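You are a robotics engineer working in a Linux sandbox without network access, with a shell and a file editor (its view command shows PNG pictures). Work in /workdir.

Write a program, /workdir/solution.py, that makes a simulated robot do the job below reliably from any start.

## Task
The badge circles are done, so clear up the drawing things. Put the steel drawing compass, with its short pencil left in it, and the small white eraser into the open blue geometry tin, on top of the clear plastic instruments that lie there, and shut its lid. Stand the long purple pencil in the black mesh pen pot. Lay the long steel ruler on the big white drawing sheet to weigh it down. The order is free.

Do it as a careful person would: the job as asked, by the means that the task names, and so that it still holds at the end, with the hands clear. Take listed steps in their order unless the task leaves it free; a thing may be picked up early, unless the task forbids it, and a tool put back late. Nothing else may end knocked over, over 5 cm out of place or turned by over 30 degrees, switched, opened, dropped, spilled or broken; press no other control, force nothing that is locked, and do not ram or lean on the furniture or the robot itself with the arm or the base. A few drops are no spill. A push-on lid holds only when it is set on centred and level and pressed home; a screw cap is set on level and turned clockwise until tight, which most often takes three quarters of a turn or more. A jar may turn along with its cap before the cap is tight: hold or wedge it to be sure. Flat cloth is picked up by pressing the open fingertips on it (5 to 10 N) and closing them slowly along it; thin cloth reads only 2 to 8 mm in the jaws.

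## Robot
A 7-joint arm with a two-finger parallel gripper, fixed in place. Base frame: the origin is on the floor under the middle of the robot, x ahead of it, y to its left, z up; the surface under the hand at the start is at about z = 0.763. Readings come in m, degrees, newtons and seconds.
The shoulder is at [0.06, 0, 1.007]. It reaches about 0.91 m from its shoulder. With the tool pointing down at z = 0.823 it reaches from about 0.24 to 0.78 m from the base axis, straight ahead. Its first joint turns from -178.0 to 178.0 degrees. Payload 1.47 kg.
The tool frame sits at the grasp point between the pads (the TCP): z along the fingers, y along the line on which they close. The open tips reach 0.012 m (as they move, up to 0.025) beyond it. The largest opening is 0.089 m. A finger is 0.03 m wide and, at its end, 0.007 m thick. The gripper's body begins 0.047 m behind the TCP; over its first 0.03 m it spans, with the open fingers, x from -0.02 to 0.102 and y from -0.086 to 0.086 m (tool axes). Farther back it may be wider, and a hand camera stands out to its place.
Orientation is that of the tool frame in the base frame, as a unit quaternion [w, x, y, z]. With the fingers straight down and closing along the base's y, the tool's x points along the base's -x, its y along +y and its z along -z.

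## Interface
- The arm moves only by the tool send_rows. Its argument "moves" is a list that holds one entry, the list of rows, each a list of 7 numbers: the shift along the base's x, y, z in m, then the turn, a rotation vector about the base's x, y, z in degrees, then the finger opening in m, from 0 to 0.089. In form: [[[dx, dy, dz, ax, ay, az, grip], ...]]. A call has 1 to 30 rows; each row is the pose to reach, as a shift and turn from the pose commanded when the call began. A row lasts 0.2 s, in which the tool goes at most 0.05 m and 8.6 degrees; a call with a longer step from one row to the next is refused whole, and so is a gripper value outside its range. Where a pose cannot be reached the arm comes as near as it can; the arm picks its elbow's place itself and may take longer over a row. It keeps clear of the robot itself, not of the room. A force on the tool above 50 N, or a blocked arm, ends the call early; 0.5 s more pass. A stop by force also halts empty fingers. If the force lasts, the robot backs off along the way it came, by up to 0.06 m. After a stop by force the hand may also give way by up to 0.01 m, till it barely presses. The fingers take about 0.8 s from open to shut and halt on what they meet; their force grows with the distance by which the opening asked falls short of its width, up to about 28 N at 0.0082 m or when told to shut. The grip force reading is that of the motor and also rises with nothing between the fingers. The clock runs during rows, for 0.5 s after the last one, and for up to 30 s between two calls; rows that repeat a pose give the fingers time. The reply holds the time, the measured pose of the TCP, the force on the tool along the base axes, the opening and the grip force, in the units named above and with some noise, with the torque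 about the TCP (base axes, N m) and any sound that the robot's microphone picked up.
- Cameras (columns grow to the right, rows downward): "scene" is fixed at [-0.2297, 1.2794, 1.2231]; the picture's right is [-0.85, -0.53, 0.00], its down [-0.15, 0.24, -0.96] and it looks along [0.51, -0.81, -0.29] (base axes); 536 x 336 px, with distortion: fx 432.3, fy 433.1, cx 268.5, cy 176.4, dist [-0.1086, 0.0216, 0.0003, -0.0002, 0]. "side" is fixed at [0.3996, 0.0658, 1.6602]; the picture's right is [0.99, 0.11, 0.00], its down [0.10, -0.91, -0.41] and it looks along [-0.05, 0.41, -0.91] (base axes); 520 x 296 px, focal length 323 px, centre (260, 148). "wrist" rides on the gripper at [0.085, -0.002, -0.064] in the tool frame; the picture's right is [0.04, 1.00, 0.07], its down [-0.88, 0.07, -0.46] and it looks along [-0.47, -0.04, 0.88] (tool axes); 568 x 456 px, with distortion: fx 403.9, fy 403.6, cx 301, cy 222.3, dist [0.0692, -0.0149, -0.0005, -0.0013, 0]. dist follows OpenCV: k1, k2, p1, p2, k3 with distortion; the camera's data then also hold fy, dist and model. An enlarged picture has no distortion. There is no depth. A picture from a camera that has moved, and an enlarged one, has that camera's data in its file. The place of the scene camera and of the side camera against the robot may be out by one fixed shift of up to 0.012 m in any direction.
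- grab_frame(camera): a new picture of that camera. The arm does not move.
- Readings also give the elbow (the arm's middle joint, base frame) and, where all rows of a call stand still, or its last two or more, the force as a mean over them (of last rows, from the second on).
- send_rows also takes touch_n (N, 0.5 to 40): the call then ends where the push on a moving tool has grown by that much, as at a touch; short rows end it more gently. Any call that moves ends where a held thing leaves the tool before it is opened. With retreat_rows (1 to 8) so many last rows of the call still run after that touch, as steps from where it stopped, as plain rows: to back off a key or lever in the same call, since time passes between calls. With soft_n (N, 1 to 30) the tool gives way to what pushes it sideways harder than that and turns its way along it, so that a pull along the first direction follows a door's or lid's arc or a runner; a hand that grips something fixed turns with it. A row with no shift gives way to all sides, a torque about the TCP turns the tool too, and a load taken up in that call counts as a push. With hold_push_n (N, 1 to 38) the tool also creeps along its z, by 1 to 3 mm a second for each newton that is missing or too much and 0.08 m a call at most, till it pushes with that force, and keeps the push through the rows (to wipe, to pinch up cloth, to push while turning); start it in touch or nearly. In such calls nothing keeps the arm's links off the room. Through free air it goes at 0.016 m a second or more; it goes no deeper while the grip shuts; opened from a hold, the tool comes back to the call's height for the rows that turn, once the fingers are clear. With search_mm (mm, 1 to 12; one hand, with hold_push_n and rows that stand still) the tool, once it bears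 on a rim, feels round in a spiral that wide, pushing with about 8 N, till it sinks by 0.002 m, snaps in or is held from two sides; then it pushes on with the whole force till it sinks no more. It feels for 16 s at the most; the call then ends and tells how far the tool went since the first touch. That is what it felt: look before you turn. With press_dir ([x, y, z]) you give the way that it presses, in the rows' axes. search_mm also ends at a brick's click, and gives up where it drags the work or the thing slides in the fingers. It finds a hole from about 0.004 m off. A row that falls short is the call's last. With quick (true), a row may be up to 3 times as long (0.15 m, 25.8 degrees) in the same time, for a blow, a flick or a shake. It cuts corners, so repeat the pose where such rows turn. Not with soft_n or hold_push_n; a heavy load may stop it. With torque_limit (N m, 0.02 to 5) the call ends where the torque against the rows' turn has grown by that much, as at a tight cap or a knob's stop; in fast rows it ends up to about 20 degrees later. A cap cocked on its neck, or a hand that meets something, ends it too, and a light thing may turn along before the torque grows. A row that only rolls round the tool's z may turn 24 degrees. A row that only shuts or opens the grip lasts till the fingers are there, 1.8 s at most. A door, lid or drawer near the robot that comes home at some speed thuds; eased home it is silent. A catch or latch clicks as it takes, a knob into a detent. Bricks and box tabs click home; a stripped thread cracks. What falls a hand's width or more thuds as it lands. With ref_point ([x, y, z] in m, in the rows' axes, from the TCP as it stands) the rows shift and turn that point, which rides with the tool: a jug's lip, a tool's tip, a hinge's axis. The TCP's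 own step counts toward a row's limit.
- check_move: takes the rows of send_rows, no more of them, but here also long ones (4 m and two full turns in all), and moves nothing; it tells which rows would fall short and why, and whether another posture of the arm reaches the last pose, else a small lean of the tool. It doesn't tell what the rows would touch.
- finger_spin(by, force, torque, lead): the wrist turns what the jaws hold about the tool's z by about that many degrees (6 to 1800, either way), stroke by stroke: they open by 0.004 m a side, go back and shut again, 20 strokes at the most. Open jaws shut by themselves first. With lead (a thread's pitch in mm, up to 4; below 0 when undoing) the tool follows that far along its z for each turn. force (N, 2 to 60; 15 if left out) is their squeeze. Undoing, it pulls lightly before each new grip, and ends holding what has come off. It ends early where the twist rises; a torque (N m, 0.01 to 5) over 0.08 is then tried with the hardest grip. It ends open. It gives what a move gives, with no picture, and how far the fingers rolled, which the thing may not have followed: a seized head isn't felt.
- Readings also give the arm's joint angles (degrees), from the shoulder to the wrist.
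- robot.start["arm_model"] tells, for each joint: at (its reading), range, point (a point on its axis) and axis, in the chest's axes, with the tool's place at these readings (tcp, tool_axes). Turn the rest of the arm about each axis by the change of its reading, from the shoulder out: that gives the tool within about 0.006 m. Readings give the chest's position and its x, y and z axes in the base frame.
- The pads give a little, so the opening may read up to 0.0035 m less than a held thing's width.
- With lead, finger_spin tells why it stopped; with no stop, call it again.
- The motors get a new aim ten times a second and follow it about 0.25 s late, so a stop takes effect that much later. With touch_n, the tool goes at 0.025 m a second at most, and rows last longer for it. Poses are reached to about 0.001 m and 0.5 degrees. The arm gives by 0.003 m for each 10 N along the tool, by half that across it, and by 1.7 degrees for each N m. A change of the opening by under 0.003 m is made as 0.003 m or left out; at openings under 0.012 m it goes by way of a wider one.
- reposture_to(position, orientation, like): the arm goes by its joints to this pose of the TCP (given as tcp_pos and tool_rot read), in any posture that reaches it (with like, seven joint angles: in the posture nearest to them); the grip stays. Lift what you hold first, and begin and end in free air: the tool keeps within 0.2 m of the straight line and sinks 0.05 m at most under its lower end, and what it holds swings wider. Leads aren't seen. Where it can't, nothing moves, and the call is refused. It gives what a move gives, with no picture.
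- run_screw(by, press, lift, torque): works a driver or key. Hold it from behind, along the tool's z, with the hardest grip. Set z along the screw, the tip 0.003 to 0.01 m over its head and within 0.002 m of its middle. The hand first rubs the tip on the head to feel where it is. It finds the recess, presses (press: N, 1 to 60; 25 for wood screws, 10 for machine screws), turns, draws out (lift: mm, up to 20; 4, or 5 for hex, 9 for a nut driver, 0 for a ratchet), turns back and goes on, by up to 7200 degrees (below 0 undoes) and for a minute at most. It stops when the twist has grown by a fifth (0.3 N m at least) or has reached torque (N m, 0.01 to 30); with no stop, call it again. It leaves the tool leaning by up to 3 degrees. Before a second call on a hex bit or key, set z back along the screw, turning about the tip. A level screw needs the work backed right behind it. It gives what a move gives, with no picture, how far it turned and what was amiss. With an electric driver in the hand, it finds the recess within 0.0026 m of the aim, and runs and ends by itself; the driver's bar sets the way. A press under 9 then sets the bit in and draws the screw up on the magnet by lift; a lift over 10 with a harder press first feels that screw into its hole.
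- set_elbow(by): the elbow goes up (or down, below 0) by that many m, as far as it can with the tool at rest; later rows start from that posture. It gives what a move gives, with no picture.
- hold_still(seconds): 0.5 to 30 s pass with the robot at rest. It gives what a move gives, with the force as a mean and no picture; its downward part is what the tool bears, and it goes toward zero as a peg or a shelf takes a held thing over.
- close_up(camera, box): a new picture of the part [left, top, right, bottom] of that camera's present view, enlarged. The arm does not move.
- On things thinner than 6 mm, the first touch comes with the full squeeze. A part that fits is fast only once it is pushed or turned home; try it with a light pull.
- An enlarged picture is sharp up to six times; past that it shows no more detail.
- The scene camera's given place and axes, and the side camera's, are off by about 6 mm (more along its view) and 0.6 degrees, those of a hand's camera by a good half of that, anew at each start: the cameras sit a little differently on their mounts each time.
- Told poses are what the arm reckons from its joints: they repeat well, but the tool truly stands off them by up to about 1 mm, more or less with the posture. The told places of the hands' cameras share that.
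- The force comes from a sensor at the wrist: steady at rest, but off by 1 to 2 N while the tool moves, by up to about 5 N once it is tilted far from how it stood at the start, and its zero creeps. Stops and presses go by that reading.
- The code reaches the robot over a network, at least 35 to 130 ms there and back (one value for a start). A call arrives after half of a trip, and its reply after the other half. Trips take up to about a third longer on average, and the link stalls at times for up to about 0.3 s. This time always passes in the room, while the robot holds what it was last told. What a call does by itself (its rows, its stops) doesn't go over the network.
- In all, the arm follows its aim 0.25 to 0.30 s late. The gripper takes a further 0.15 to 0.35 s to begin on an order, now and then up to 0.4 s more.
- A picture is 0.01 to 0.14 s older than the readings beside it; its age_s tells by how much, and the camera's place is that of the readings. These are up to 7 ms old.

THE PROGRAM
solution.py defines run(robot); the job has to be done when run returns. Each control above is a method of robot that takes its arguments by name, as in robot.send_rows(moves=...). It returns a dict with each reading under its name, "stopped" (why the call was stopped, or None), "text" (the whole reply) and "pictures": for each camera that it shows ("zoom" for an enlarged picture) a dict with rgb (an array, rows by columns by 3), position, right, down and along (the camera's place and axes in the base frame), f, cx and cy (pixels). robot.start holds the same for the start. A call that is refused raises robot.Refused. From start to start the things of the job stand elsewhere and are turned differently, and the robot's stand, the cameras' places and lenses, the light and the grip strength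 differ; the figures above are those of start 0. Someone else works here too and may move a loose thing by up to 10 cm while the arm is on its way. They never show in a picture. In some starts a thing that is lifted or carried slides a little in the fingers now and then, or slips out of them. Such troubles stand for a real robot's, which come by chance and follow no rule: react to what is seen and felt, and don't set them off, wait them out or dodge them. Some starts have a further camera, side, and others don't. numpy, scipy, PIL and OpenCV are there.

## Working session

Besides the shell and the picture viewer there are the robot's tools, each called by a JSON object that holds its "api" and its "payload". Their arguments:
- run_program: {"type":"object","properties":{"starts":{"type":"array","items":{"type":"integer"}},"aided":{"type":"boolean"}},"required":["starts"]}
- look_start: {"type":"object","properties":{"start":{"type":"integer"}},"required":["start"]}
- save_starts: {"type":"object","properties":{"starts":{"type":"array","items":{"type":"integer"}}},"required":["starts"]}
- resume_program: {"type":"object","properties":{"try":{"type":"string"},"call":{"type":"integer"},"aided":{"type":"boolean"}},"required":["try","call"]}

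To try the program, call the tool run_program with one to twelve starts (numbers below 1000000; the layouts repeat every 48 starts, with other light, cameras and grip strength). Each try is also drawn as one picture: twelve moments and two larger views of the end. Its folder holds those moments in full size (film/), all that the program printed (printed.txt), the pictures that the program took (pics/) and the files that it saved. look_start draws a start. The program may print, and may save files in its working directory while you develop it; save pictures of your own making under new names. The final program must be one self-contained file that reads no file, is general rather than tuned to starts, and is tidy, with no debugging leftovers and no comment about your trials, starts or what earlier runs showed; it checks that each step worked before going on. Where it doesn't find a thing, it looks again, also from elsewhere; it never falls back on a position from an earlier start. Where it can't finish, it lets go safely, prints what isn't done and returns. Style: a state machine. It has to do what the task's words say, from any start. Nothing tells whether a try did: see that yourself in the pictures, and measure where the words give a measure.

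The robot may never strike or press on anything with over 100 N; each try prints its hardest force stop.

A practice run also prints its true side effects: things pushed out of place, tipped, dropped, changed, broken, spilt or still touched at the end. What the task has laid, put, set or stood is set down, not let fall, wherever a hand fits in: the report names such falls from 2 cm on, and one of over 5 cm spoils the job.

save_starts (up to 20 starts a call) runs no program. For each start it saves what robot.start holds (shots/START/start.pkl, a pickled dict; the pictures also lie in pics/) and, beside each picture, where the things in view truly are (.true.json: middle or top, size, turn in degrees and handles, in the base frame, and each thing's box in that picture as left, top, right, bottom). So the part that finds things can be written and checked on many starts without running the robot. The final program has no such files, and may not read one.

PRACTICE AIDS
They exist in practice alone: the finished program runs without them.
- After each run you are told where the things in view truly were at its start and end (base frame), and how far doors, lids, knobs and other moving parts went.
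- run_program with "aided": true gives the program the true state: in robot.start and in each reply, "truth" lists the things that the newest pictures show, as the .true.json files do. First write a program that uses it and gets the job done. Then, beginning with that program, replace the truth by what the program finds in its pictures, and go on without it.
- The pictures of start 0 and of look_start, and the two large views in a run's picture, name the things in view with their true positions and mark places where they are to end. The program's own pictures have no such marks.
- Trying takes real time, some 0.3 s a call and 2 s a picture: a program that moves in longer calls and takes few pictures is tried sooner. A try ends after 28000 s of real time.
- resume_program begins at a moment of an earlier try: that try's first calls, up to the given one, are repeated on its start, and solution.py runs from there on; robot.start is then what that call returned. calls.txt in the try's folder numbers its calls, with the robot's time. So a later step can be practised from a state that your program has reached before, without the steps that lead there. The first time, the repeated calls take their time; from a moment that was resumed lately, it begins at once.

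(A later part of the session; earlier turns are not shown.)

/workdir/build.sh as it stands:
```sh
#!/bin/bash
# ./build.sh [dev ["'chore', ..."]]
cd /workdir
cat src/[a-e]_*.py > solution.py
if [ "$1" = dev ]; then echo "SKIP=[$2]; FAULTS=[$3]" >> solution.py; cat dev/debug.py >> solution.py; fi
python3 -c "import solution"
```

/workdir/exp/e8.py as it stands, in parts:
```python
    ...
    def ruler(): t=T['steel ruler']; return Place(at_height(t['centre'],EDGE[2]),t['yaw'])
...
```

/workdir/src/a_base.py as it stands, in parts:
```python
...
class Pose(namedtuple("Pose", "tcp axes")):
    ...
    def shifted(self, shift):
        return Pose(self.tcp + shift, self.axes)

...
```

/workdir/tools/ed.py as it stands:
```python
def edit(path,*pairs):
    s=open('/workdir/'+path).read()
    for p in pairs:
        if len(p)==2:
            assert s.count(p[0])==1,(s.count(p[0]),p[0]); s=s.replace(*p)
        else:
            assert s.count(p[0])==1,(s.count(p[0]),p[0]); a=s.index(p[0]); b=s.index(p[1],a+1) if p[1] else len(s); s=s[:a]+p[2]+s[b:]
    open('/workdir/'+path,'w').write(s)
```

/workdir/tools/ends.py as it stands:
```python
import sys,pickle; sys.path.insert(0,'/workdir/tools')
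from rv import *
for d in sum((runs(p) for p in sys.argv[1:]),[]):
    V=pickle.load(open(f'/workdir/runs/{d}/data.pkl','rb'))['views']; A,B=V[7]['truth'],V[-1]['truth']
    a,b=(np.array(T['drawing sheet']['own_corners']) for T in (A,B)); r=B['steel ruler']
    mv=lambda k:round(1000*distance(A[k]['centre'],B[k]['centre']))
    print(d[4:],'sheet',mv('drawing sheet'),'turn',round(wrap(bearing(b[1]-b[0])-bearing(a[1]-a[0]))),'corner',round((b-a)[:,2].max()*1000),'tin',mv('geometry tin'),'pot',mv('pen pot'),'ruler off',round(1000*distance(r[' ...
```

```bash
cd /workdir; cat src/e_job.py
```

```text
# ------------------------------------------------------------- state machine

HOVER = 0.036           # height from which the hand goes straight down
RULER_HOVER = 0.028     # height at which the ruler is carried
ROUNDS = 24             # times that a chore is taken up before it is left undone
PATIENCE = 10           # setbacks after which it is left undone
LID_WIDE = 112          # the lid is leaned back this far to make room for the hand

GOALS = {"compass": "the compass is not in the tin",
         "eraser": "the eraser is not in the tin",
         "lid": "the tin's lid is not shut",
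         "pencil": "the long pencil is not in the pen pot",
         "ruler": "the ruler is not on the drawing sheet"}

Grasp = namedtuple("Grasp", "pose width")
# With the tool in the pose rest, the held thing would lie at place.
Held = namedtuple("Held", "place rest width")


def pinch(point, yaw, pitch, width):
    """A grasp whose fingertips stand on the desk on both sides of a point."""
    heel = point - heading(yaw) * np.interp(pitch, (0, 24), (FINGER_HALF_WIDTH, 0.006))
    return Grasp(pose_with((-FINGER_HALF_WIDTH, 0, tip_reach(width + 0.016)), heel,
                           tool(yaw, pitch)), width)


class Job:
    """The state machine: each state is a method that returns the next state."""

    def __init__(self, robot):
        self.robot, self.arm = robot, Arm(robot)
        self.desk = Desk(self.arm)
        self.done, self.rounds, self.setbacks = set(), Counter(), Counter()
        self.chore = self.held = self.trouble = None
        self.eraser_end = -1    # the end of the tin that the compass leaves free
        self.tin_before = {}    # for each chore: a view of the tin before it, and the tin's place
        self.scoop, self.ruler_carried = None, False

    def run(self):
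        state = self.choose
        while state and self.setbacks[self.chore] < 2 * PATIENCE:
            try:
                state = state()
            except (Setback, self.robot.Refused) as trouble:
                print(f"{self.chore}: {trouble}")
                self.trouble = trouble
                self.setbacks[self.chore] += 1
                state = self.put_down_here if state == self.set_aside else self.recover
        for chore, complaint in GOALS.items():
            if chore not in self.done:
                print(f"Not done: {complaint}.")

    def choose(self):
        for self.chore, state in (("survey", self.survey), ("compass", self.make_room),
                                  ("eraser", self.make_room), ("lid", self.look_at_lid),
                                  ("pencil", self.look_in_pot), ("ruler", self.look_at_sheet)):
            needs = {"survey": set(), "lid": {"compass", "eraser"}}.get(self.chore, {"survey"})
            is_open = self.rounds[self.chore] < ROUNDS and self.setbacks[self.chore] < PATIENCE
            if is_open and self.chore not in self.done and needs <= self.done:
                self.rounds[self.chore] += 1
                return state
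        return self.withdraw

    def tick_off(self):
        self.done.add(self.chore)
        return self.choose

    def survey(self):
        self.desk.survey()
        return self.tick_off

    def withdraw(self):
        self.arm.gets_to(self.pose_aloft(), step=0.03)

    def recover(self):
        """Gets the hand off the desk and sees whether it still holds its thing."""
        arm, desk = self.arm, self.desk
        if self.held:
            arm.set_grip(0)
            # The ruler is too thin for the opening alone to tell that it is gone.
            if arm.opening < EMPTY and (arm.felt_slip or self.chore != "ruler"):
                desk.places[self.chore] = Place(arm.pose.world(desk.load).mean(axis=0), 0.0)
                self.forget_load()
        arm.rise(np.clip(desk.z + 0.075 - arm.pose.tcp[2], 0.0, HOVER))
        if isinstance(self.trouble, Stuck):
            self.withdraw()
            arm.straighten(self.pose_aloft())
        if not self.held:
            return self.choose
        return self.aim_anew if isinstance(self.trouble, Moved) else self.set_aside

    def aim_anew(self):
        """Finds the place again that the held thing is to go to."""
        target, state = {"ruler": ("sheet", self.lay_ruler),
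                         "pencil": ("pot", self.stand_pencil)}.get(self.chore,
                                                                   ("tin", self.lay_in_tin))
        self.desk.locate(target)
        return state

    def set_aside(self):
        """Takes the held thing to a bare spot, so that it can be picked up afresh."""
        place, spot = self.held.place, self.desk.bare_spot()
        aside = Place(spot, place.yaw + azimuth(spot) - azimuth(place.at))
        self.desk.travel(self.held.rest.carried(place, aside).raised(HOVER))
        return self.put_down_here

    def put_down_here(self):
        arm, desk = self.arm, self.desk
        arm.feel_down(arm.pose.tcp[2] - desk.z, 2.5, step=0.0015)
        desk.places[self.chore] = Place(arm.pose.world(desk.load).mean(axis=0), 0.0)
        self.let_go(0.06, 0.003)
        arm.rise(0.05)
        return self.choose

    # Steps that several chores share.

    def take(self, place, grasps):
        """Picks a thing up with one of the grasps that are free and in reach."""
        arm, desk = self.arm, self.desk
        usable = (grasp for grasp in grasps if desk.is_clear([grasp.pose], grasp.width + 0.016)
                  and arm.reaches(grasp.pose.raised(HOVER + 0.005), grasp.pose))
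        grasp = next(usable, None)
        if grasp is None:
            raise Setback("the hand cannot get at it")
        arm.grip = grasp.width + 0.016
        desk.travel(grasp.pose.raised(HOVER))
        desk.confirm(self.chore)
        self.touch_down(grasp.pose, 0.007, 3)
        if grasp.width > 0.01:
            arm.rise(tip_reach(grasp.width) - tip_reach(arm.opening) + 0.001)
        arm.set_grip(0)
        if arm.stopped or abs(arm.opening - grasp.width) > 0.004:
            arm.set_grip(grasp.width + 0.016)
            raise Setback("the fingers missed it")
        self.hold(place, arm.pose)
        arm.move(arm.pose.raised(HOVER), step=0.01)

    def pose_aloft(self):
        return self.arm.pose.raised(max(0.0, self.desk.z + 0.28 - self.arm.pose.tcp[2]))

    def hold(self, place, rest):
        self.held, self.arm.felt_slip = Held(place, rest, self.arm.opening), False
        self.desk.load = rest.local(place.body()[::10])

    def check_hold(self):
        if self.arm.felt_slip or self.arm.opening < self.held.width - 0.004:
            raise Setback("it has slipped in the fingers")

    def forget_load(self):
        self.held, self.desk.load = None, np.empty((0, 3))

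    def touch_down(self, pose, slack, force):
        """Lowers the tool until it touches, which has to be within slack of the pose."""
        self.arm.move(pose.raised(slack), step=0.004, touch_n=force + 2)
        if not self.arm.feel_down(2 * slack, force):
            raise Setback(f"no touch where one was due {self.arm.stopped}")

    def let_go(self, opening, rise):
        """Opens the fingers a little above what they would rub on."""
        self.arm.rise(rise)
        self.arm.set_grip(opening)
        self.forget_load()

    # The tin.

    def lid_pose(self, tin, point, edge):
        """Upright fingers whose front (+1) or back (-1) edge has its tip at a point."""
        return pose_with((edge * FINGER_HALF_WIDTH, 0, tip_reach(self.arm.grip)), point,
                         tool(tin.yaw - 90))

    def make_room(self):
        """Leans the lid well back, so that the hand fits over the tin."""
        tin = self.desk.locate("tin")
        if self.desk.lid < 60:
            raise Setback("the tin is not open")
        if self.desk.lid < LID_WIDE - 6:
            self.arm.grip = 0.04
            rims = (lid_point(tin, self.desk.lid, TIN_WIDTH, -0.028),
                    lid_point(tin, LID_WIDE, TIN_WIDTH, -0.007))
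            start, end = (self.lid_pose(tin, rim - UP * 0.015, -1) for rim in rims)
            self.desk.travel(start.raised(0.05))
            self.desk.confirm("tin")
            self.arm.move(start, step=0.005, touch_n=5)
            self.arm.move(end, start, step=0.005)
            self.desk.locate("tin")
            if self.desk.lid < LID_WIDE - 9:
                raise Setback("the lid did not lean back")
        return self.look_in_tin

    def look_in_tin(self):
        """Sees whether the thing lies well in the tin, or else where it has to be picked up."""
        desk, tin = self.desk, self.desk.places["tin"]
        pick = self.pick_compass if self.chore == "compass" else self.pick_eraser
        desk.view.mark_changes(tin, *self.tin_before.setdefault(self.chore, (desk.view, tin)))
        place = desk.seek(self.chore, tin.at, 0.1)
        outside = desk.off_tin(place.body()) > 0
        if place.score < 0.35 or outside.mean() > 0.8:
            desk.locate(self.chore)
            return pick
        desk.places[self.chore] = place
        if outside.any():
            return pick
        if self.chore == "compass":
            lengthwise = tin.local(place.body())[:, 0]
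            self.eraser_end = -np.sign(lengthwise.min() + lengthwise.max())
        elif "compass" in self.done:
            covered = place.outside(desk.places["compass"].body(), 0.036, 0.016) < 0
            if np.count_nonzero(covered) > 20:
                return pick
        return self.tick_off

    def pick_compass(self):
        compass = self.desk.places["compass"]
        head = compass.world([-0.002, 0, 0])
        self.take(compass, [pinch(head, yaw, pitch, 0.017) for pitch in (0, 8, 16, 24)
                            for yaw in outward_first((compass.yaw, compass.yaw + 180), head)])
        return self.lay_in_tin

    def pick_eraser(self):
        eraser = self.desk.places["eraser"]
        self.take(eraser, [pinch(eraser.at, yaw, pitch, width) for pitch in (0, 8, 16, 24, 32, 40)
                           for turns, width in (((0, 180), 0.019), ((90, 270), 0.039))
                           for yaw in outward_first(np.add(eraser.yaw, turns), eraser.at)[:1]])
        return self.lay_in_tin

    def berths(self, tin):
        """The places in the tin that the held thing may take."""
        if self.chore == "eraser":
            spot = tin.world([0.063 * self.eraser_end, -0.002, 0.003])
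            return [Place(spot, tin.yaw + angle) for angle in (90, 270)]
        body = self.held.place.local(self.held.place.body())
        pivot = [-0.056, -(body[:, 1].min() + body[:, 1].max()) / 2, 0]
        middles = [Place(tin.world([0, -0.003, 0.003]), tin.yaw + angle) for angle in (180, 0)]
        return [Place(middle.world(pivot), middle.yaw) for middle in middles]

    def lay_in_tin(self):
        arm, desk, tin = self.arm, self.desk, self.desk.places["tin"]
        poses = []
        for berth in self.berths(tin):
            pose = self.held.rest.carried(self.held.place, berth)
            if abs(pose.axes[:, 1] @ tin.across) > 0.7:
                pose = pose.turned(berth.at, tin.along, 6)     # knuckles away from the lid
            elif pose.axes[:, 0] @ tin.across < 0:
                pitch = np.degrees(np.arcsin(pose.axes[2, 0]))
                pose = pose.turned(berth.at, pose.axes[:, 1], -pitch)
            else:
                continue                                       # the camera would meet the lid
            poses.append(pose)
        poses.sort(key=lambda pose: -pose.axes[:, 0] @ heading(azimuth(tin.at)))
        for pose in poses:
            over = pose.raised(HOVER)
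            before = over.shifted(-0.07 * tin.across)
            if arm.reaches(before, over, pose):
                break
        else:
            raise Setback("the hand cannot reach into the tin")
        desk.travel(before)
        arm.move(over, step=0.012)
        desk.confirm("tin")
        self.check_hold()
        self.touch_down(pose, 0.014, 2.5)
        self.let_go(self.held.width + 0.009, 0.001)
        arm.move(arm.pose.raised(HOVER), before.raised(0.02), step=0.01)
        return self.choose

    def look_at_lid(self):
        """The lid is shut once it is seen to be down and its catch has been heard."""
        is_down = self.desk.locate("tin").shape is SHUT_TIN
        return self.tick_off if is_down and self.arm.heard_click else self.shut_lid

    def shut_lid(self):
        """Pushes the lid down along its arc and presses it until the catch clicks."""
        arm, desk, tin = self.arm, self.desk, self.desk.places["tin"]
        arm.grip = 0.02
        behind = self.lid_pose(tin, lid_point(tin, max(desk.lid, 80) + 4, 0.08, 0.018), 1)
        desk.travel(behind.raised(0.05).shifted(-0.105 * tin.across))
        desk.confirm("tin")
        arm.move(behind.raised(0.05))
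        arm.move(behind, step=0.005, touch_n=5)
        arm.move(*(self.lid_pose(tin, lid_point(tin, angle, 0.078, 0.002), 1)
                   for angle in np.linspace(85, 12, 8)), step=0.005, touch_n=10)
        arm.feel_down(0.03, 3)
        gap = arm.pose.tcp[2] - tip_reach(arm.opening) - desk.z - TIN_HEIGHT
        if gap > 0.012:
            raise Setback("something is in the way of the lid")
        for force in (20, 30, 40):
            arm.feel_down(0.025, force)
            if arm.heard_click:
                break
        arm.rise(0.04)
        return self.choose

    # The pencil.

    def look_in_pot(self):
        """Sees whether the pencil's purple shows over the pot's floor, and where on the rim."""
        desk, pot = self.desk, self.desk.locate("pot")
        floor = desk_grid(pot.at + UP * 0.02, POT_RADIUS, 0.001)
        inside = distance(floor, pot.at) < POT_RADIUS - 0.003
        purple = mosaic([desk.view], "purple", floor)[0][inside] > 0
        if "pencil" not in desk.places or np.count_nonzero(purple) < 40:
            return self.pick_pencil
        rim = pot.world([heading(angle) * POT_RADIUS + UP * POT_HEIGHT for angle in range(360)])
        crossing = mosaic([desk.view], "purple", rim[None])[0].argmax()
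        desk.places["pencil's top"] = Place(rim[crossing], 0.0)
        return self.tick_off

    def pick_pencil(self):
        """Takes the pencil near one end, with the tool slanting towards the other."""
        pencil = self.desk.locate("pencil")
        self.take(pencil, [pinch(pencil.at - heading(yaw) * 0.055, yaw, pitch, 0.0077)
                           for pitch in (14, 24)
                           for yaw in outward_first((pencil.yaw, pencil.yaw + 180), pencil.at)])
        return self.stand_pencil

    def stand_pencil(self):
        arm, desk, rest = self.arm, self.desk, self.held.rest
        pot = desk.places["pot"]
        held_yaw = bearing(rest.axes[:, 0])
        end = self.held.place.at + heading(held_yaw) * PENCIL_LENGTH / 2 + UP * 0.004
        upright = rest.turned(end, rest.axes[:, 1], -74)
        for swivel in (-110, 110, -90, 90, -130, 130, -70, 70):
            yaw = azimuth(pot.at) + swivel
            foot = pot.at + heading(yaw) * 0.012 + UP * 0.004
            over, inside = (upright.carried(Place(end, held_yaw), Place(point, yaw))
                            for point in (pot.at + UP * (POT_HEIGHT + 0.03), foot))
            if arm.reaches(over, inside):
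                break
        else:
            raise Setback("the hand cannot reach over the pot")
        desk.travel(over)
        self.check_hold()
        self.touch_down(inside, 0.022, 2)
        if not rim_hides_pencil(desk.look(), pot):
            desk.miss("pot")
        arm.move(arm.pose.raised(0.001).turned(foot, arm.pose.axes[:, 1], 8), step=0.004)
        self.let_go(0.04, 0.0)
        arm.move(arm.pose.shifted(-0.06 * arm.pose.axes[:, 2]).raised(0.05), step=0.02)
        desk.places["pencil"] = pot
        return self.choose

    # The ruler.

    def look_at_sheet(self):
        """Sees whether the ruler lies on the sheet, from several sides as glare may hide it."""
        desk, sheet = self.desk, self.desk.locate("sheet")
        whole = desk.view
        for aside in (0, 0.12, -0.12) if self.ruler_carried else ():
            view = desk.look_at(sheet.world([aside, 0, 0]), 0.36) if aside else whole
            piece = search([view], RULER_PIECE, sheet.at, 0.06, desk.holds)
            if piece.score > 0.3 and abs(piece.local(sheet.at)[1]) < 0.07:
                line = piece.world(lattice(np.arange(-0.3, 0.3, 0.001), [0], [0]))
                steel = mosaic([whole], "steel", line[None])[0][0] > 0
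                overhang = 0.001 * np.count_nonzero(steel & (desk.off_sheet(line) > 0))
                if overhang > 0.09:
                    break
                desk.places["ruler"] = piece
                return self.flatten_ruler
        return self.size_up_ruler

    def flatten_ruler(self):
        """A ruler that has slipped may stand on its long edge; a pass just over it lays it flat."""
        arm, desk, ruler = self.arm, self.desk, self.desk.places["ruler"]
        if not arm.felt_slip:
            return self.tick_off
        arm.felt_slip = False
        strokes = ([press.shifted(ruler.across * aside) for aside in (-0.045, 0.045)]
                   for along in (0, 0.05, -0.05)
                   for press in presses(ruler.world([along, 0, 0.015]), ruler.yaw))
        for start, end in strokes:
            if desk.is_clear([start, end], 0) and arm.reaches(start.raised(HOVER), start, end):
                break
        else:
            raise Setback("the hand cannot pass over it")
        arm.set_grip(0)
        desk.travel(start.raised(HOVER))
        arm.move(start, end, end.raised(HOVER), step=0.005, touch_n=5)
        return self.choose

    def size_up_ruler(self):
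        ruler = self.desk.locate("ruler")
        if np.mean(self.desk.off_sheet(ruler.body()) < 0) > 0.65:
            return self.flatten_ruler
        self.scoop = Scoop(self.desk.edge, ruler)
        return self.pick_ruler if self.scoop.is_possible(self.desk) else self.slide_ruler

    def slide_ruler(self):
        """Slides the ruler under the fingertips until one end juts over the desk's edge."""
        arm, desk, ruler = self.arm, self.desk, self.desk.places["ruler"]
        desk.sweep(0.45, (47, 15, -17, -49))
        desk.look_at(ruler.at, 0.42)
        options = ((press, leg) for slide in useful_slides(desk, ruler)
                   for point, leg in legs(desk, slide) for press in presses(point, ruler.yaw))
        for press, way in options:
            poses = walk(press, way, desk.edge.along)
            if (all(wrist_twist(bearing(pose.axes[:, 0]), pose.tcp) < 130 for pose in poses)
                    and desk.is_clear(poses, 0)
                    and arm.reaches(*poses[::len(poses) // 12 + 1], poses[-1])):
                break
        else:
            raise Setback("the hand cannot lead it to the edge")
        arm.set_grip(0)
        self.hover_over_ruler(press.raised(HOVER))
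        self.touch_down(press, 0.012, 3)
        desk.confirm("ruler")
        arm.rise(-0.005)
        arm.move(*walk(arm.pose, way, desk.edge.along), step=0.0075)
        arm.rise(0.04)
        desk.places["ruler"] = way[-1]
        return self.choose

    def hover_over_ruler(self, pose):
        """Goes to a pose over the ruler and makes sure of its place, looking along it to an end."""
        arm, desk, ruler = self.arm, self.desk, self.desk.places["ruler"]
        lean = np.copysign(25, pose.axes[:, 0] @ ruler.along)
        askance = pose.turned(pose.tcp, ruler.across, lean)
        desk.travel(askance if desk.is_clear([askance], 0) and arm.reaches(askance) else pose)
        desk.confirm("ruler")
        arm.move(pose)

    def pick_ruler(self):
        arm, desk, scoop = self.arm, self.desk, self.scoop
        above, *approach, grip = scoop.route
        desk.scooped_at.append(scoop.ruler.at)
        arm.grip = SCOOP_OPENING
        desk.travel(above)
        desk.confirm("ruler")
        arm.move(*approach, step=0.02)
        if arm.gets_to(grip, step=0.005, touch_n=5):
            arm.set_grip(0.02)
            arm.grip = 0
            arm.rise(0.004)
            arm.set_grip(0)
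        if not EMPTY < arm.opening < 0.005:
            arm.set_grip(SCOOP_OPENING)
            arm.move(*approach[::-1], above, step=0.01)
            raise Setback("the fingers missed it")
        self.hold(scoop.ruler, scoop.pose(scoop.ruler))
        self.ruler_carried = True
        arm.move(grip.raised(0.035), self.held.rest.raised(RULER_HOVER), step=0.006)
        return self.lay_ruler

    def lay_ruler(self):
        """Sets the ruler's long edge down on the sheet and lets it sink flat."""
        arm, desk, sheet = self.arm, self.desk, self.desk.places["sheet"]
        ruler = self.scoop.ruler
        for (angles, nearer), pitch in product((((33, 147, 213, 327), 0), ((0, 180), 0.05)),
                                               (80, 70, 60)):
            middle = sheet.at - heading(azimuth(sheet.at)) * nearer
            yaws = sorted(np.add(sheet.yaw, angles), key=lambda yaw: abs(wrap(yaw - ruler.yaw)))
            poses = (self.scoop.pose(Place(middle, yaw), pitch) for yaw in yaws)
            pose = next((pose for pose in poses if desk.is_clear([pose], 0.06)
                         and arm.reaches(pose.raised(0.06), pose)), None)
            if pose:
                break
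        else:
            raise Setback("the hand cannot reach the sheet")
        desk.carry_low(pose.raised(RULER_HOVER))
        desk.confirm("sheet")
        self.check_hold()
        arm.gets_to(self.just_over_paper(pose, 0.012), step=0.003, touch_n=2.5)
        for opening in np.arange(0.012, 0.061, 0.008):
            arm.set_grip(opening)
            self.forget_load()
            arm.move(self.just_over_paper(pose, opening + 0.008), step=0.004)
        arm.rise(0.05)
        desk.places["ruler"] = Place(middle, 0.0)
        return self.choose

    def just_over_paper(self, pose, opening):
        """The pose at the height where the fingers, so far open, stay just off the sheet."""
        return pose.raised(self.desk.z + 0.004 - pose.world(hand_points(opening))[:, 2].min())


def run(robot):
    Job(robot).run()
```

```bash
cd /workdir; ls runs | tail -14; grep -v '   \. ' runs/053_start323/log.txt | tail -50
```

```text
052_start316
052_start317
053_start318
053_start319
053_start320
053_start321
053_start322
053_start323
053_start336
053_start337
053_start338
053_start339
053_start348
053_start363
[152 287s] STATE look_at_sheet ruler
[152 287s]  overview sheet at [0.3513 0.6455] yaw 140 err 0.6mm -0d score 0.89 seen 1.00
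[156 292s]  seek look_at_sheet sheet at [0.3515 0.6451] yaw 140 err 0.3mm -0d score 0.91 seen 1.00
[156 292s] STATE size_up_ruler ruler
[156 292s]  overview ruler at [0.2654 0.2688] yaw 141 err 1.0mm 0d score 0.78 seen 1.00
[159 300s]  seek size_up_ruler ruler at [0.2649 0.2688] yaw 142 err 1.4mm 1d score 0.84 seen 1.00
[159 300s] STATE slide_ruler ruler
[177 324s]    unreachable would fall short: row 4, 5 (row 4: the arm would meet the robot's body; short by 0.028 m and 0.0 degrees; no clear posture reaches the last pose from 
[178 324s]    unreachable would fall short: row 4, 5 (row 4: the arm would meet the robot's body; short by 0.028 m and 0.0 degrees; no clear posture reaches the last pose from 
[179 324s]    unreachable would fall short: row 3, 4 (row 3: the arm would meet the robot's body; short by 0.013 m and 8.0 degrees; another posture of the arm reaches the last 
[180 324s]    unreachable would fall short: row 3, 4, 5 (row 3: the arm would meet the robot's body; short by 0.013 m and 8.0 degrees; another posture of the arm reaches the la
[181 324s]    unreachable would fall short: row 5 (row 5: the arm would meet the robot's body; short by 0.012 m and 0.0 degrees; another posture of the arm reaches the last pos
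[182 324s]    unreachable would fall short: row 3, 4, 5 (row 3: the arm would meet the robot's body; short by 0.009 m and 6.0 degrees; no clear posture reaches the last pose fr
[190 333s]  misfit 0 known off 1 tilt 25 yaw to ruler 90
[190 333s]  confirm ruler at [0.2647 0.268 ] yaw 141 err 1.3mm 0d score 0.62 seen 0.65 known off 1
[195 341s]  misfit 0 known off 1 tilt 0 yaw to ruler 90
[195 341s]  confirm ruler at [0.267  0.2661] yaw 141 err 2.2mm 0d score 0.30 seen 0.31 known off 1
[199 356s] STATE choose ruler
[199 356s] STATE look_at_sheet ruler
[203 363s]  seek look_at_sheet sheet at [0.3516 0.6453] yaw 140 err 0.3mm -0d score 0.91 seen 1.00
[203 363s] STATE size_up_ruler ruler
[206 368s]  seek size_up_ruler ruler at [0.2506 0.27  ] yaw 20 err 1.4mm -0d score 0.82 seen 1.00
[207 368s] STATE pick_ruler ruler
[210 374s]  misfit 0 known off 1 tilt 10 yaw to ruler 0
[210 374s]  confirm ruler at [0.2506 0.2696] yaw 20 err 1.4mm -0d score 0.31 seen 0.44 known off 1
[214 382s] MOVED steel ruler [-0.001  0.     0.008] now [0.251, 0.27, 0.777] tcp [0.1807, 0.2399, 0.7789] last seen at call 213
[216 387s] STATE lay_ruler ruler
[220 398s] PRINT ruler: the arm was stopped in row 16: the held thing left the tool; the commanded pose is now the measured one
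[220 398s] STATE recover ruler
[222 400s] STATE choose ruler
[222 400s] STATE look_at_sheet ruler
[226 406s]  seek look_at_sheet sheet at [0.3515 0.6432] yaw 141 err 0.5mm -0d score 0.89 seen 1.00
[226 406s] STATE flatten_ruler ruler
[227 406s]    unreachable would fall short: row 4 (row 4: the arm is stretched; short by 0.023 m and 0.0 degrees; no clear posture reaches the last pose from here; it does with
[228 406s]    unreachable would fall short: row 4 (row 4: the arm is stretched; short by 0.023 m and 0.0 degrees; no clear posture reaches the last pose from here; it does with
[229 406s]    unreachable would fall short: row 4 (row 4: the arm is stretched; short by 0.023 m and 0.0 degrees; no clear posture reaches the last pose from here; it does with
[230 406s]    unreachable would fall short: row 4 (row 4: the arm is stretched; short by 0.022 m and 0.0 degrees; no clear posture reaches the last pose from here; it does with
[231 406s]    unreachable would fall short: row 5 (row 5: the arm is stretched; short by 0.023 m and 0.0 degrees; no clear posture reaches the last pose from here; it does with
[232 406s]    unreachable would fall short: row 6 (row 6: the arm is stretched; short by 0.023 m and 0.0 degrees; no clear posture reaches the last pose from here; it does with
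[233 406s]    unreachable would fall short: row 6 (row 6: the arm is stretched; short by 0.022 m and 0.0 degrees; no clear posture reaches the last pose from here; it does with
[233 406s] PRINT ruler: the hand cannot pass over it
[233 406s] STATE recover ruler
[234 408s] STATE choose ruler
[234 408s] STATE look_at_sheet ruler
[237 411s]  seek look_at_sheet sheet at [0.3515 0.643 ] yaw 141 err 0.3mm -0d score 0.89 seen 1.00
[237 411s] STATE flatten_ruler ruler
[237 411s] STATE tick_off ruler
[237 411s] STATE choose ruler
[237 411s] STATE withdraw ruler
[238 412s] END {'ruler', 'compass', 'pencil', 'lid', 'survey', 'eraser'} {'survey': 1, 'compass': 2, 'eraser': 2, 'lid': 2, 'pencil': 2, 'ruler': 4} real 472 cpu 49
```

```bash
cd /workdir; cp -r src src_bak_053; python3 - <<'E'
import sys; sys.path.insert(0,'tools')
from ed import edit
edit('src/e_job.py',
('''        strokes = ([press.shifted(ruler.across * aside) for aside in (-0.045, 0.045)]
                   for along in (0, 0.05, -0.05)
''','''        strokes = ([press.shifted(ruler.across * aside) for aside in span]
                   for span in ((-0.045, 0.045), (-0.045, 0.015), (0.045, -0.015))
                   for along in (0, 0.05, -0.05, 0.1, -0.1)
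'''))
E
awk 'length>100' src/*.py; ./build.sh dev && echo ok
```

```text
ok
```

{"api": "run_program", "payload": {"starts": [323,371,340,341,342,343], "aided": true}}

```text
start 323: the program ran to its end; ended at 561 s after 415 calls; force stops 0; side effects: none; picture: runs/054_start323/film.png
truly, at the start (base frame, m): drawing compass middle [0.524, 0.461, 0.774], turned -48.0 degrees; geometry tin inside top [0.518, 0.247, 0.77], turned 158.0 degrees; eraser middle [0.623, 0.366, 0.774], turned 37.0 degrees; geometry tin lid middle [0.498, 0.196, 0.838], turned to 100.0 degrees (shut 0.0, open 115.0); long pencil middle [0.336, 0.36, 0.772], turned 59.0 degrees; pen pot top [0.272, 0.497, 0.772], turned -85.0 degrees; steel ruler middle [0.266, 0.268, 0.769], turned -39.0 degrees; drawing sheet middle [0.352, 0.645, 0.769], its own corners [[0.17, 0.66, 0.769], [0.398, 0.469, 0.769], [0.533, 0.63, 0.769], [0.306, 0.821, 0.769]], 100% lying open; pen pot middle [0.272, 0.497, 0.817], turned -85.0 degrees; paper offcut middle [0.101, 0.783, 0.769], its own corners [[0.062, 0.781, 0.769], [0.135, 0.763, 0.769], [0.141, 0.786, 0.769], [0.068, 0.804, 0.769]], 100% lying open
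truly, at the end (base frame, m): drawing compass middle [0.503, 0.253, 0.777], turned -93.0 degrees; geometry tin inside top [0.518, 0.248, 0.77], turned 158.0 degrees; eraser middle [0.578, 0.226, 0.778], turned 69.0 degrees; geometry tin lid middle [0.519, 0.251, 0.791], turned to -0.0 degrees (shut 0.0, open 115.0); long pencil middle [0.265, 0.507, 0.84], turned -45.0 degrees; pen pot top [0.272, 0.497, 0.772], turned -85.0 degrees; steel ruler middle [0.354, 0.658, 0.769], turned 180.0 degrees; drawing sheet middle [0.351, 0.645, 0.769], its own corners [[0.17, 0.661, 0.769], [0.397, 0.47, 0.769], [0.532, 0.63, 0.769], [0.305, 0.821, 0.769]], 100% lying open; pen pot middle [0.272, 0.497, 0.817], turned -85.0 degrees
truly, parts that move: geometry tin lid turns from 0 (shut) to 115 (open) degrees: 100 at the start, -0 to 110 on the way, -0 at the end; compass head turns from 0 (shut) to 48 (open) degrees: 11.8 at the start, 11.8 to 11.8 on the way, 11.8 at the end; compass needle leg turns from 6 (shut) to 90 (open) degrees: 23.6 at the start, 23.6 to 23.6 on the way, 23.6 at the end; compass clamp nut turns from 0 (shut) to 180 (open) degrees: 0 at the start, 0 to 0 on the way, 0 at the end; glue stick knob turns from 0 (shut) to 180 (open) degrees: -0 at the start, -0 to -0 on the way, -0 at the end

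start 371: the program ran to its end; ended at 765 s after 594 calls; force stops 0; side effects: none; picture: runs/054_start371/film.png
truly, at the start (base frame, m): drawing compass middle [0.524, 0.461, 0.766], turned -48.0 degrees; geometry tin inside top [0.518, 0.247, 0.762], turned 158.0 degrees; eraser middle [0.623, 0.366, 0.766], turned 37.0 degrees; geometry tin lid middle [0.499, 0.2, 0.83], turned to 95.9 degrees (shut 0.0, open 115.0); long pencil middle [0.336, 0.36, 0.764], turned 59.0 degrees; pen pot top [0.272, 0.497, 0.764], turned -85.0 degrees; steel ruler middle [0.266, 0.268, 0.761], turned -39.0 degrees; drawing sheet middle [0.352, 0.645, 0.761], its own corners [[0.17, 0.66, 0.761], [0.398, 0.469, 0.761], [0.533, 0.63, 0.761], [0.306, 0.821, 0.761]], 100% lying open; set square middle [0.469, 0.267, 0.763], turned 158.0 degrees; geometry tin middle [0.518, 0.247, 0.771], turned 158.0 degrees; protractor middle [0.554, 0.233, 0.763], turned 160.0 degrees
truly, at the end (base frame, m): drawing compass middle [0.502, 0.251, 0.769], turned -94.0 degrees; geometry tin inside top [0.519, 0.248, 0.762], turned 158.0 degrees; eraser middle [0.578, 0.227, 0.77], turned 69.0 degrees; geometry tin lid middle [0.52, 0.251, 0.783], turned to -0.0 degrees (shut 0.0, open 115.0); long pencil middle [0.265, 0.507, 0.832], turned -45.0 degrees; pen pot top [0.272, 0.497, 0.764], turned -85.0 degrees; steel ruler middle [0.353, 0.658, 0.761], turned -179.0 degrees; drawing sheet middle [0.352, 0.645, 0.761], its own corners [[0.17, 0.661, 0.761], [0.397, 0.469, 0.761], [0.533, 0.63, 0.761], [0.306, 0.821, 0.761]], 100% lying open; pen pot middle [0.272, 0.497, 0.809], turned -85.0 degrees
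truly, parts that move: geometry tin lid turns from 0 (shut) to 115 (open) degrees: 95.9 at the start, -0 to 110.6 on the way, -0 at the end; compass head turns from 0 (shut) to 48 (open) degrees: 11.8 at the start, 11.8 to 11.8 on the way, 11.8 at the end; compass needle leg turns from 6 (shut) to 90 (open) degrees: 23.6 at the start, 23.6 to 23.6 on the way, 23.6 at the end; compass clamp nut turns from 0 (shut) to 180 (open) degrees: 0 at the start, 0 to 0 on the way, 0 at the end; glue stick knob turns from 0 (shut) to 180 (open) degrees: -0 at the start, -0 to -0 on the way, -0 at the end
[387 lay_ruler] ruler: the arm was stopped in row 11: the held thing left the tool; the commanded pose is now the measured one

start 340: the program ran to its end; ended at 415 s after 243 calls; force stops 0; side effects: none; picture: runs/054_start340/film.png
truly, at the start (base frame, m): drawing compass middle [0.535, 0.464, 0.774], turned -50.0 degrees; geometry tin inside top [0.484, 0.233, 0.77], turned 149.0 degrees; eraser middle [0.629, 0.321, 0.774], turned -179.0 degrees; geometry tin lid middle [0.458, 0.192, 0.838], turned to 92.6 degrees (shut 0.0, open 115.0); long pencil middle [0.364, 0.344, 0.772], turned 83.0 degrees; pen pot top [0.098, 0.48, 0.772], turned 163.0 degrees; steel ruler middle [0.277, 0.313, 0.769], turned 127.0 degrees; drawing sheet middle [0.364, 0.647, 0.768], its own corners [[0.185, 0.679, 0.768], [0.394, 0.467, 0.768], [0.544, 0.615, 0.768], [0.335, 0.826, 0.768]], 100% lying open; protractor middle [0.517, 0.213, 0.771], turned 151.0 degrees; geometry tin middle [0.484, 0.233, 0.779], turned 149.0 degrees; set square middle [0.438, 0.261, 0.771], turned 149.0 degrees; large paper disc middle [0.755, 0.183, 0.768], its own corners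 [[0.715, 0.183, 0.768], [0.756, 0.144, 0.768], [0.795, 0.184, 0.768], [0.755, 0.224, 0.768]], 100% lying open; right table drawer middle [0.691, 0.081, 0.673], slid to 0.0 (shut 0.0, open 0.3); medium paper disc middle [0.817, 0.117, 0.768], its own corners [[0.789, 0.107, 0.768], [0.828, 0.089, 0.768], [0.844, 0.128, 0.768], [0.806, 0.146, 0.768]], 100% lying open; small paper disc middle [0.865, 0.064, 0.768], its own corners [[0.85, 0.051, 0.768], [0.878, 0.049, 0.768], [0.88, 0.077, 0.768], [0.852, 0.079, 0.768]], 100% lying open
truly, at the end (base frame, m): drawing compass middle [0.469, 0.241, 0.777], turned -103.0 degrees; geometry tin inside top [0.484, 0.234, 0.77], turned 149.0 degrees; eraser middle [0.539, 0.203, 0.778], turned -122.0 degrees; geometry tin lid middle [0.486, 0.236, 0.791], turned to -0.0 degrees (shut 0.0, open 115.0); long pencil middle [0.086, 0.483, 0.839], turned -22.0 degrees; pen pot top [0.098, 0.48, 0.772], turned 163.0 degrees; steel ruler middle [0.377, 0.649, 0.769], turned 109.0 degrees; drawing sheet middle [0.364, 0.647, 0.768], its own corners [[0.185, 0.678, 0.768], [0.394, 0.467, 0.768], [0.543, 0.616, 0.768], [0.334, 0.826, 0.768]], 100% lying open; pen pot middle [0.098, 0.48, 0.817], turned 163.0 degrees
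truly, parts that move: geometry tin lid turns from 0 (shut) to 115 (open) degrees: 92.6 at the start, -0 to 110.4 on the way, -0 at the end; right table drawer slides from 0 (shut) to 300 (open) mm: 0 at the start, 0 to 0 on the way, 0 at the end; compass head turns from 0 (shut) to 48 (open) degrees: 11.8 at the start, 11.8 to 11.8 on the way, 11.8 at the end; compass needle leg turns from 6 (shut) to 90 (open) degrees: 23.6 at the start, 23.6 to 23.6 on the way, 23.6 at the end; compass clamp nut turns from 0 (shut) to 180 (open) degrees: 0 at the start, 0 to 0 on the way, 0 at the end

start 341: the program ran to its end; ended at 405 s after 223 calls; force stops 0; side effects: none; picture: runs/054_start341/film.png
truly, at the start (base frame, m): drawing compass middle [0.627, 0.431, 0.762], turned -68.0 degrees; geometry tin inside top [0.594, 0.186, 0.758], turned 107.0 degrees; eraser middle [0.722, 0.226, 0.762], turned 102.0 degrees; geometry tin lid middle [0.548, 0.172, 0.826], turned to 91.9 degrees (shut 0.0, open 115.0); long pencil middle [0.361, 0.387, 0.76], turned 107.0 degrees; pen pot top [0.283, 0.528, 0.76], turned -92.0 degrees; steel ruler middle [0.31, 0.285, 0.757], turned -48.0 degrees; drawing sheet middle [0.477, 0.627, 0.757], its own corners [[0.303, 0.678, 0.757], [0.488, 0.446, 0.757], [0.652, 0.576, 0.757], [0.467, 0.809, 0.757]], 100% lying open; pen pot middle [0.283, 0.528, 0.805], turned -92.0 degrees
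truly, at the end (base frame, m): drawing compass middle [0.609, 0.174, 0.765], turned 35.0 degrees; geometry tin inside top [0.595, 0.187, 0.758], turned 107.0 degrees; eraser middle [0.579, 0.248, 0.765], turned 17.0 degrees; geometry tin lid middle [0.598, 0.188, 0.779], turned to -0.0 degrees (shut 0.0, open 115.0); long pencil middle [0.273, 0.534, 0.828], turned -40.0 degrees; pen pot top [0.283, 0.528, 0.76], turned -92.0 degrees; steel ruler middle [0.493, 0.629, 0.757], turned -78.0 degrees; drawing sheet middle [0.476, 0.627, 0.757], its own corners [[0.301, 0.679, 0.757], [0.485, 0.445, 0.757], [0.65, 0.575, 0.757], [0.466, 0.808, 0.757]], 100% lying open; pen pot middle [0.283, 0.528, 0.805], turned -92.0 degrees
truly, parts that move: geometry tin lid turns from 0 (shut) to 115 (open) degrees: 91.9 at the start, -0 to 110.7 on the way, -0 at the end; left table drawer slides from 0 (shut) to 300 (open) mm: 0 at the start, 0 to 0 on the way, 0 at the end; compass head turns from 0 (shut) to 48 (open) degrees: 11.8 at the start, 11.8 to 11.8 on the way, 11.8 at the end; compass needle leg turns from 6 (shut) to 90 (open) degrees: 23.6 at the start, 23.6 to 23.6 on the way, 23.6 at the end; compass clamp nut turns from 0 (shut) to 180 (open) degrees: 0 at the start, 0 to 0 on the way, 0 at the end; right table drawer slides from 0 (shut) to 300 (open) mm: 0 at the start, 0 to 0 on the way, 0 at the end

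start 342: the program ran to its end; ended at 425 s after 239 calls; force stops 0; side effects: none; picture: runs/054_start342/film.png
truly, at the start (base frame, m): drawing compass middle [0.492, 0.483, 0.772], turned -25.0 degrees; geometry tin inside top [0.457, 0.272, 0.769], turned 144.0 degrees; eraser middle [0.588, 0.393, 0.773], turned -117.0 degrees; geometry tin lid middle [0.425, 0.228, 0.836], turned to 100.0 degrees (shut 0.0, open 115.0); long pencil middle [0.25, 0.395, 0.77], turned 120.0 degrees; pen pot top [0.06, 0.511, 0.771], turned -38.0 degrees; steel ruler middle [0.203, 0.346, 0.767], turned -42.0 degrees; drawing sheet middle [0.332, 0.667, 0.767], its own corners [[0.151, 0.689, 0.767], [0.371, 0.49, 0.767], [0.512, 0.645, 0.767], [0.293, 0.845, 0.767]], 100% lying open; geometry tin middle [0.457, 0.272, 0.778], turned 144.0 degrees; set square middle [0.415, 0.304, 0.769], turned 144.0 degrees; protractor middle [0.489, 0.249, 0.769], turned 146.0 degrees; compass head middle [0.457, 0.464, 0.772], turned to 11.8 degrees (shut 0.0, open 48.0); short pencil middle [0.509, 0.489, 0.772], turned 50.0 degrees; compass needle leg middle [0.476, 0.498, 0.77], turned to 23.6 degrees (shut 6.0, open 90.0); compass clamp nut middle [0.526, 0.496, 0.773], turned to 0.0 degrees (shut 0.0, open 180.0)
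truly, at the end (base frame, m): drawing compass middle [0.444, 0.281, 0.775], turned -107.0 degrees; geometry tin inside top [0.458, 0.273, 0.769], turned 144.0 degrees; eraser middle [0.511, 0.238, 0.776], turned -126.0 degrees; geometry tin lid middle [0.46, 0.275, 0.789], turned to -0.0 degrees (shut 0.0, open 115.0); long pencil middle [0.048, 0.513, 0.838], turned -17.0 degrees; pen pot top [0.06, 0.511, 0.771], turned -38.0 degrees; steel ruler middle [0.346, 0.67, 0.768], turned -69.0 degrees; drawing sheet middle [0.332, 0.667, 0.767], its own corners [[0.151, 0.689, 0.767], [0.371, 0.49, 0.767], [0.512, 0.645, 0.767], [0.293, 0.845, 0.767]], 100% lying open; pen pot middle [0.06, 0.511, 0.816], turned -38.0 degrees
truly, parts that move: geometry tin lid turns from 0 (shut) to 115 (open) degrees: 100 at the start, -0 to 110.1 on the way, -0 at the end; compass head turns from 0 (shut) to 48 (open) degrees: 11.8 at the start, 11.8 to 11.8 on the way, 11.8 at the end; compass needle leg turns from 6 (shut) to 90 (open) degrees: 23.6 at the start, 23.6 to 23.6 on the way, 23.6 at the end; compass clamp nut turns from 0 (shut) to 180 (open) degrees: 0 at the start, 0 to 0 on the way, 0 at the end; left table drawer slides from 0 (shut) to 300 (open) mm: 0 at the start, 0 to 0 on the way, 0 at the end

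start 343: the program ran to its end; ended at 489 s after 274 calls; force stops 0; side effects: none; picture: runs/054_start343/film.png
truly, at the start (base frame, m): drawing compass middle [0.497, 0.504, 0.758], turned -39.0 degrees; geometry tin inside top [0.431, 0.297, 0.754], turned -172.0 degrees; eraser middle [0.642, 0.352, 0.758], turned 90.0 degrees; geometry tin lid middle [0.437, 0.249, 0.822], turned to 92.3 degrees (shut 0.0, open 115.0); long pencil middle [0.287, 0.434, 0.756], turned 94.0 degrees; pen pot top [0.012, 0.611, 0.756], turned -69.0 degrees; steel ruler middle [0.33, 0.196, 0.753], turned 139.0 degrees; drawing sheet middle [0.32, 0.665, 0.752], its own corners [[0.139, 0.681, 0.752], [0.365, 0.489, 0.752], [0.501, 0.649, 0.752], [0.275, 0.841, 0.752]], 100% lying open; geometry tin middle [0.431, 0.297, 0.763], turned -172.0 degrees; set square middle [0.378, 0.289, 0.755], turned -172.0 degrees; protractor middle [0.469, 0.302, 0.755], turned -170.0 degrees
truly, at the end (base frame, m): geometry tin inside top [0.432, 0.298, 0.754], turned -172.0 degrees; eraser middle [0.495, 0.308, 0.762], turned 98.0 degrees; geometry tin lid middle [0.432, 0.301, 0.775], turned to -0.0 degrees (shut 0.0, open 115.0); long pencil middle [0.0, 0.612, 0.823], turned -11.0 degrees; pen pot top [0.012, 0.611, 0.756], turned -69.0 degrees; steel ruler middle [0.322, 0.679, 0.753], turned 167.0 degrees; drawing sheet middle [0.32, 0.664, 0.752], its own corners [[0.139, 0.683, 0.752], [0.362, 0.487, 0.752], [0.5, 0.644, 0.752], [0.277, 0.84, 0.752]], 100% lying open; pen pot middle [0.012, 0.611, 0.801], turned -69.0 degrees
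truly, parts that move: geometry tin lid turns from 0 (shut) to 115 (open) degrees: 92.3 at the start, -0 to 110.2 on the way, -0 at the end; right table drawer slides from 0 (shut) to 300 (open) mm: 0 at the start, 0 to 0 on the way, 0 at the end; compass head turns from 0 (shut) to 48 (open) degrees: 11.8 at the start, 11.8 to 11.8 on the way, 11.8 at the end; compass needle leg turns from 6 (shut) to 90 (open) degrees: 23.6 at the start, 23.6 to 23.6 on the way, 23.6 at the end; compass clamp nut turns from 0 (shut) to 180 (open) degrees: 0 at the start, 0 to 0 on the way, 0 at the end; left table drawer slides from 0 (shut) to 300 (open) mm: 0 at the start, 0 to 0 on the way, 0 at the end
```

```bash
cd /workdir; python3 tools/ends.py '054*'; grep -v '   \. ' runs/054_start371/log.txt | grep -v unreachable | tail -60 | cut -c1-170; grep -c unreachable runs/054_start371/log.txt runs/054_start323/log.txt
```

```text
[270 441s]  seek look_at_sheet sheet at [0.352  0.6455] yaw 140 err 0.6mm -0d score 0.93 seen 1.00
[270 441s] STATE size_up_ruler ruler
[273 446s]  seek size_up_ruler ruler at [0.2408 0.2753] yaw 82 err 0.9mm -0d score 0.84 seen 1.00
[274 446s] STATE slide_ruler ruler
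[313 482s]  misfit 0 known off 1 tilt 25 yaw to ruler 156
[313 482s]  confirm ruler at [0.2415 0.2762] yaw 82 err 1.9mm -0d score 0.37 seen 0.48 known off 1
[318 490s]  misfit 0 known off 1 tilt 0 yaw to ruler 157
[318 490s]  confirm ruler at [0.2413 0.2745] yaw 82 err 1.4mm 0d score 0.14 seen 0.16 known off 1
[322 504s] STATE choose ruler
[322 504s] STATE look_at_sheet ruler
[326 511s]  seek look_at_sheet sheet at [0.352  0.6456] yaw 140 err 0.7mm -0d score 0.93 seen 1.00
[326 511s] STATE size_up_ruler ruler
[329 516s]  seek size_up_ruler ruler at [0.1372 0.3619] yaw 82 err 0.2mm 0d score 0.83 seen 1.00
[330 516s] STATE pick_ruler ruler
[333 522s]  misfit 0 known off 0 tilt 10 yaw to ruler 0
[333 522s]  confirm ruler at [0.1372 0.3632] yaw 82 err 1.2mm 0d score 0.37 seen 0.42 known off 0
[337 529s] MOVED steel ruler [0.    0.    0.007] now [0.137, 0.362, 0.768] tcp [0.1215, 0.2881, 0.7719] last seen at call 336
[339 534s] STATE lay_ruler ruler
[387 540s] PRINT ruler: the arm was stopped in row 11: the held thing left the tool; the commanded pose is now the measured one
[387 540s] STATE recover ruler
[389 542s] STATE choose ruler
[389 542s] STATE look_at_sheet ruler
[392 547s]  seek look_at_sheet sheet at [0.3521 0.6457] yaw 140 err 0.8mm -0d score 0.93 seen 1.00
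[400 556s] STATE size_up_ruler ruler
[403 560s]  seek size_up_ruler ruler at [0.1966 0.4515] yaw 106 err 0.7mm -0d score 0.87 seen 1.00
[406 564s]  seek size_up_ruler ruler at [0.1966 0.4514] yaw 106 err 0.8mm -0d score 0.87 seen 1.00
[406 564s] STATE slide_ruler ruler
[441 602s]  misfit 0 known off 1 tilt 25 yaw to ruler 90
[441 602s]  confirm ruler at [0.1969 0.4522] yaw 106 err 1.0mm -0d score 0.39 seen 0.42 known off 1
[446 610s]  misfit 1 known off 1 tilt 0 yaw to ruler 90
[446 610s]  confirm ruler at [0.1968 0.4528] yaw 106 err 1.2mm -0d score 0.32 seen 0.32 known off 1
[449 617s] STATE choose ruler
[449 617s] STATE look_at_sheet ruler
[453 625s]  seek look_at_sheet sheet at [0.3519 0.6458] yaw 140 err 0.8mm -0d score 0.93 seen 1.00
[459 633s] STATE size_up_ruler ruler
[462 638s]  seek size_up_ruler ruler at [0.1599 0.3941] yaw 106 err 0.1mm 0d score 0.78 seen 1.00
[462 638s] STATE slide_ruler ruler
[494 674s]  misfit 0 known off 0 tilt 25 yaw to ruler 155
[494 674s]  confirm ruler at [0.1615 0.3887] yaw 106 err 5.6mm 0d score 0.37 seen 0.48 known off 0
[499 682s]  misfit 0 known off 0 tilt 0 yaw to ruler 158
[499 682s]  confirm ruler at [0.1601 0.3948] yaw 107 err 0.8mm 1d score 0.14 seen 0.16 known off 0
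[502 690s] STATE choose ruler
[502 690s] STATE look_at_sheet ruler
[505 696s]  seek look_at_sheet sheet at [0.3522 0.6454] yaw 140 err 0.6mm -0d score 0.93 seen 1.00
[511 704s] STATE size_up_ruler ruler
[514 709s]  seek size_up_ruler ruler at [0.1365 0.3632] yaw 83 err 0.6mm -0d score 0.83 seen 1.00
[515 709s] STATE pick_ruler ruler
[518 715s]  misfit 0 known off 1 tilt 10 yaw to ruler 0
[518 715s]  confirm ruler at [0.1366 0.3643] yaw 83 err 1.4mm -0d score 0.37 seen 0.42 known off 1
[522 721s] MOVED steel ruler [0.001 0.    0.008] now [0.137, 0.363, 0.769] tcp [0.1211, 0.288, 0.772] last seen at call 521
[524 727s] STATE lay_ruler ruler
[574 739s]  confirm sheet at [0.352  0.6463] yaw 140 err 1.3mm -0d score 0.17 seen 0.17 known off 1
[590 757s] STATE choose ruler
[590 757s] STATE look_at_sheet ruler
[593 764s]  seek look_at_sheet sheet at [0.3519 0.6457] yaw 140 err 0.6mm 0d score 0.90 seen 1.00
[593 764s] STATE flatten_ruler ruler
[593 764s] STATE tick_off ruler
[593 764s] STATE choose ruler
[593 764s] STATE withdraw ruler
[594 765s] END {'lid', 'pencil', 'eraser', 'survey', 'ruler', 'compass'} {'survey': 1, 'compass': 2, 'eraser': 2, 'lid': 2, 'pencil': 2, 'ruler': 8} real 750 cpu 74
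runs/054_start371/log.txt:143
runs/054_start323/log.txt:92Traceback (most recent call last):
  File "/workdir/tools/ends.py", line 7, in <module>
    print(d[4:],'sheet',mv('drawing sheet'),'turn',round(wrap(bearing(b[1]-b[0])-bearing(a[1]-a[0]))),'corner',round((b-a)[:,2].max()*1000),'tin',mv('geometry tin'),'pot',mv('pen pot'),'ruler off',round(1000*distance(r['centre'],b.mean(0))),'tilt',r['tilt'],'pencil tilt',B['long pencil']['tilt'])
                                                                                                                                                  ~~^^^^^^^^^^^^^^^^
  File "/workdir/tools/ends.py", line 6, in <lambda>
    mv=lambda k:round(1000*distance(A[k]['centre'],B[k]['centre']))
                                    ~^^^
KeyError: 'geometry tin'
```

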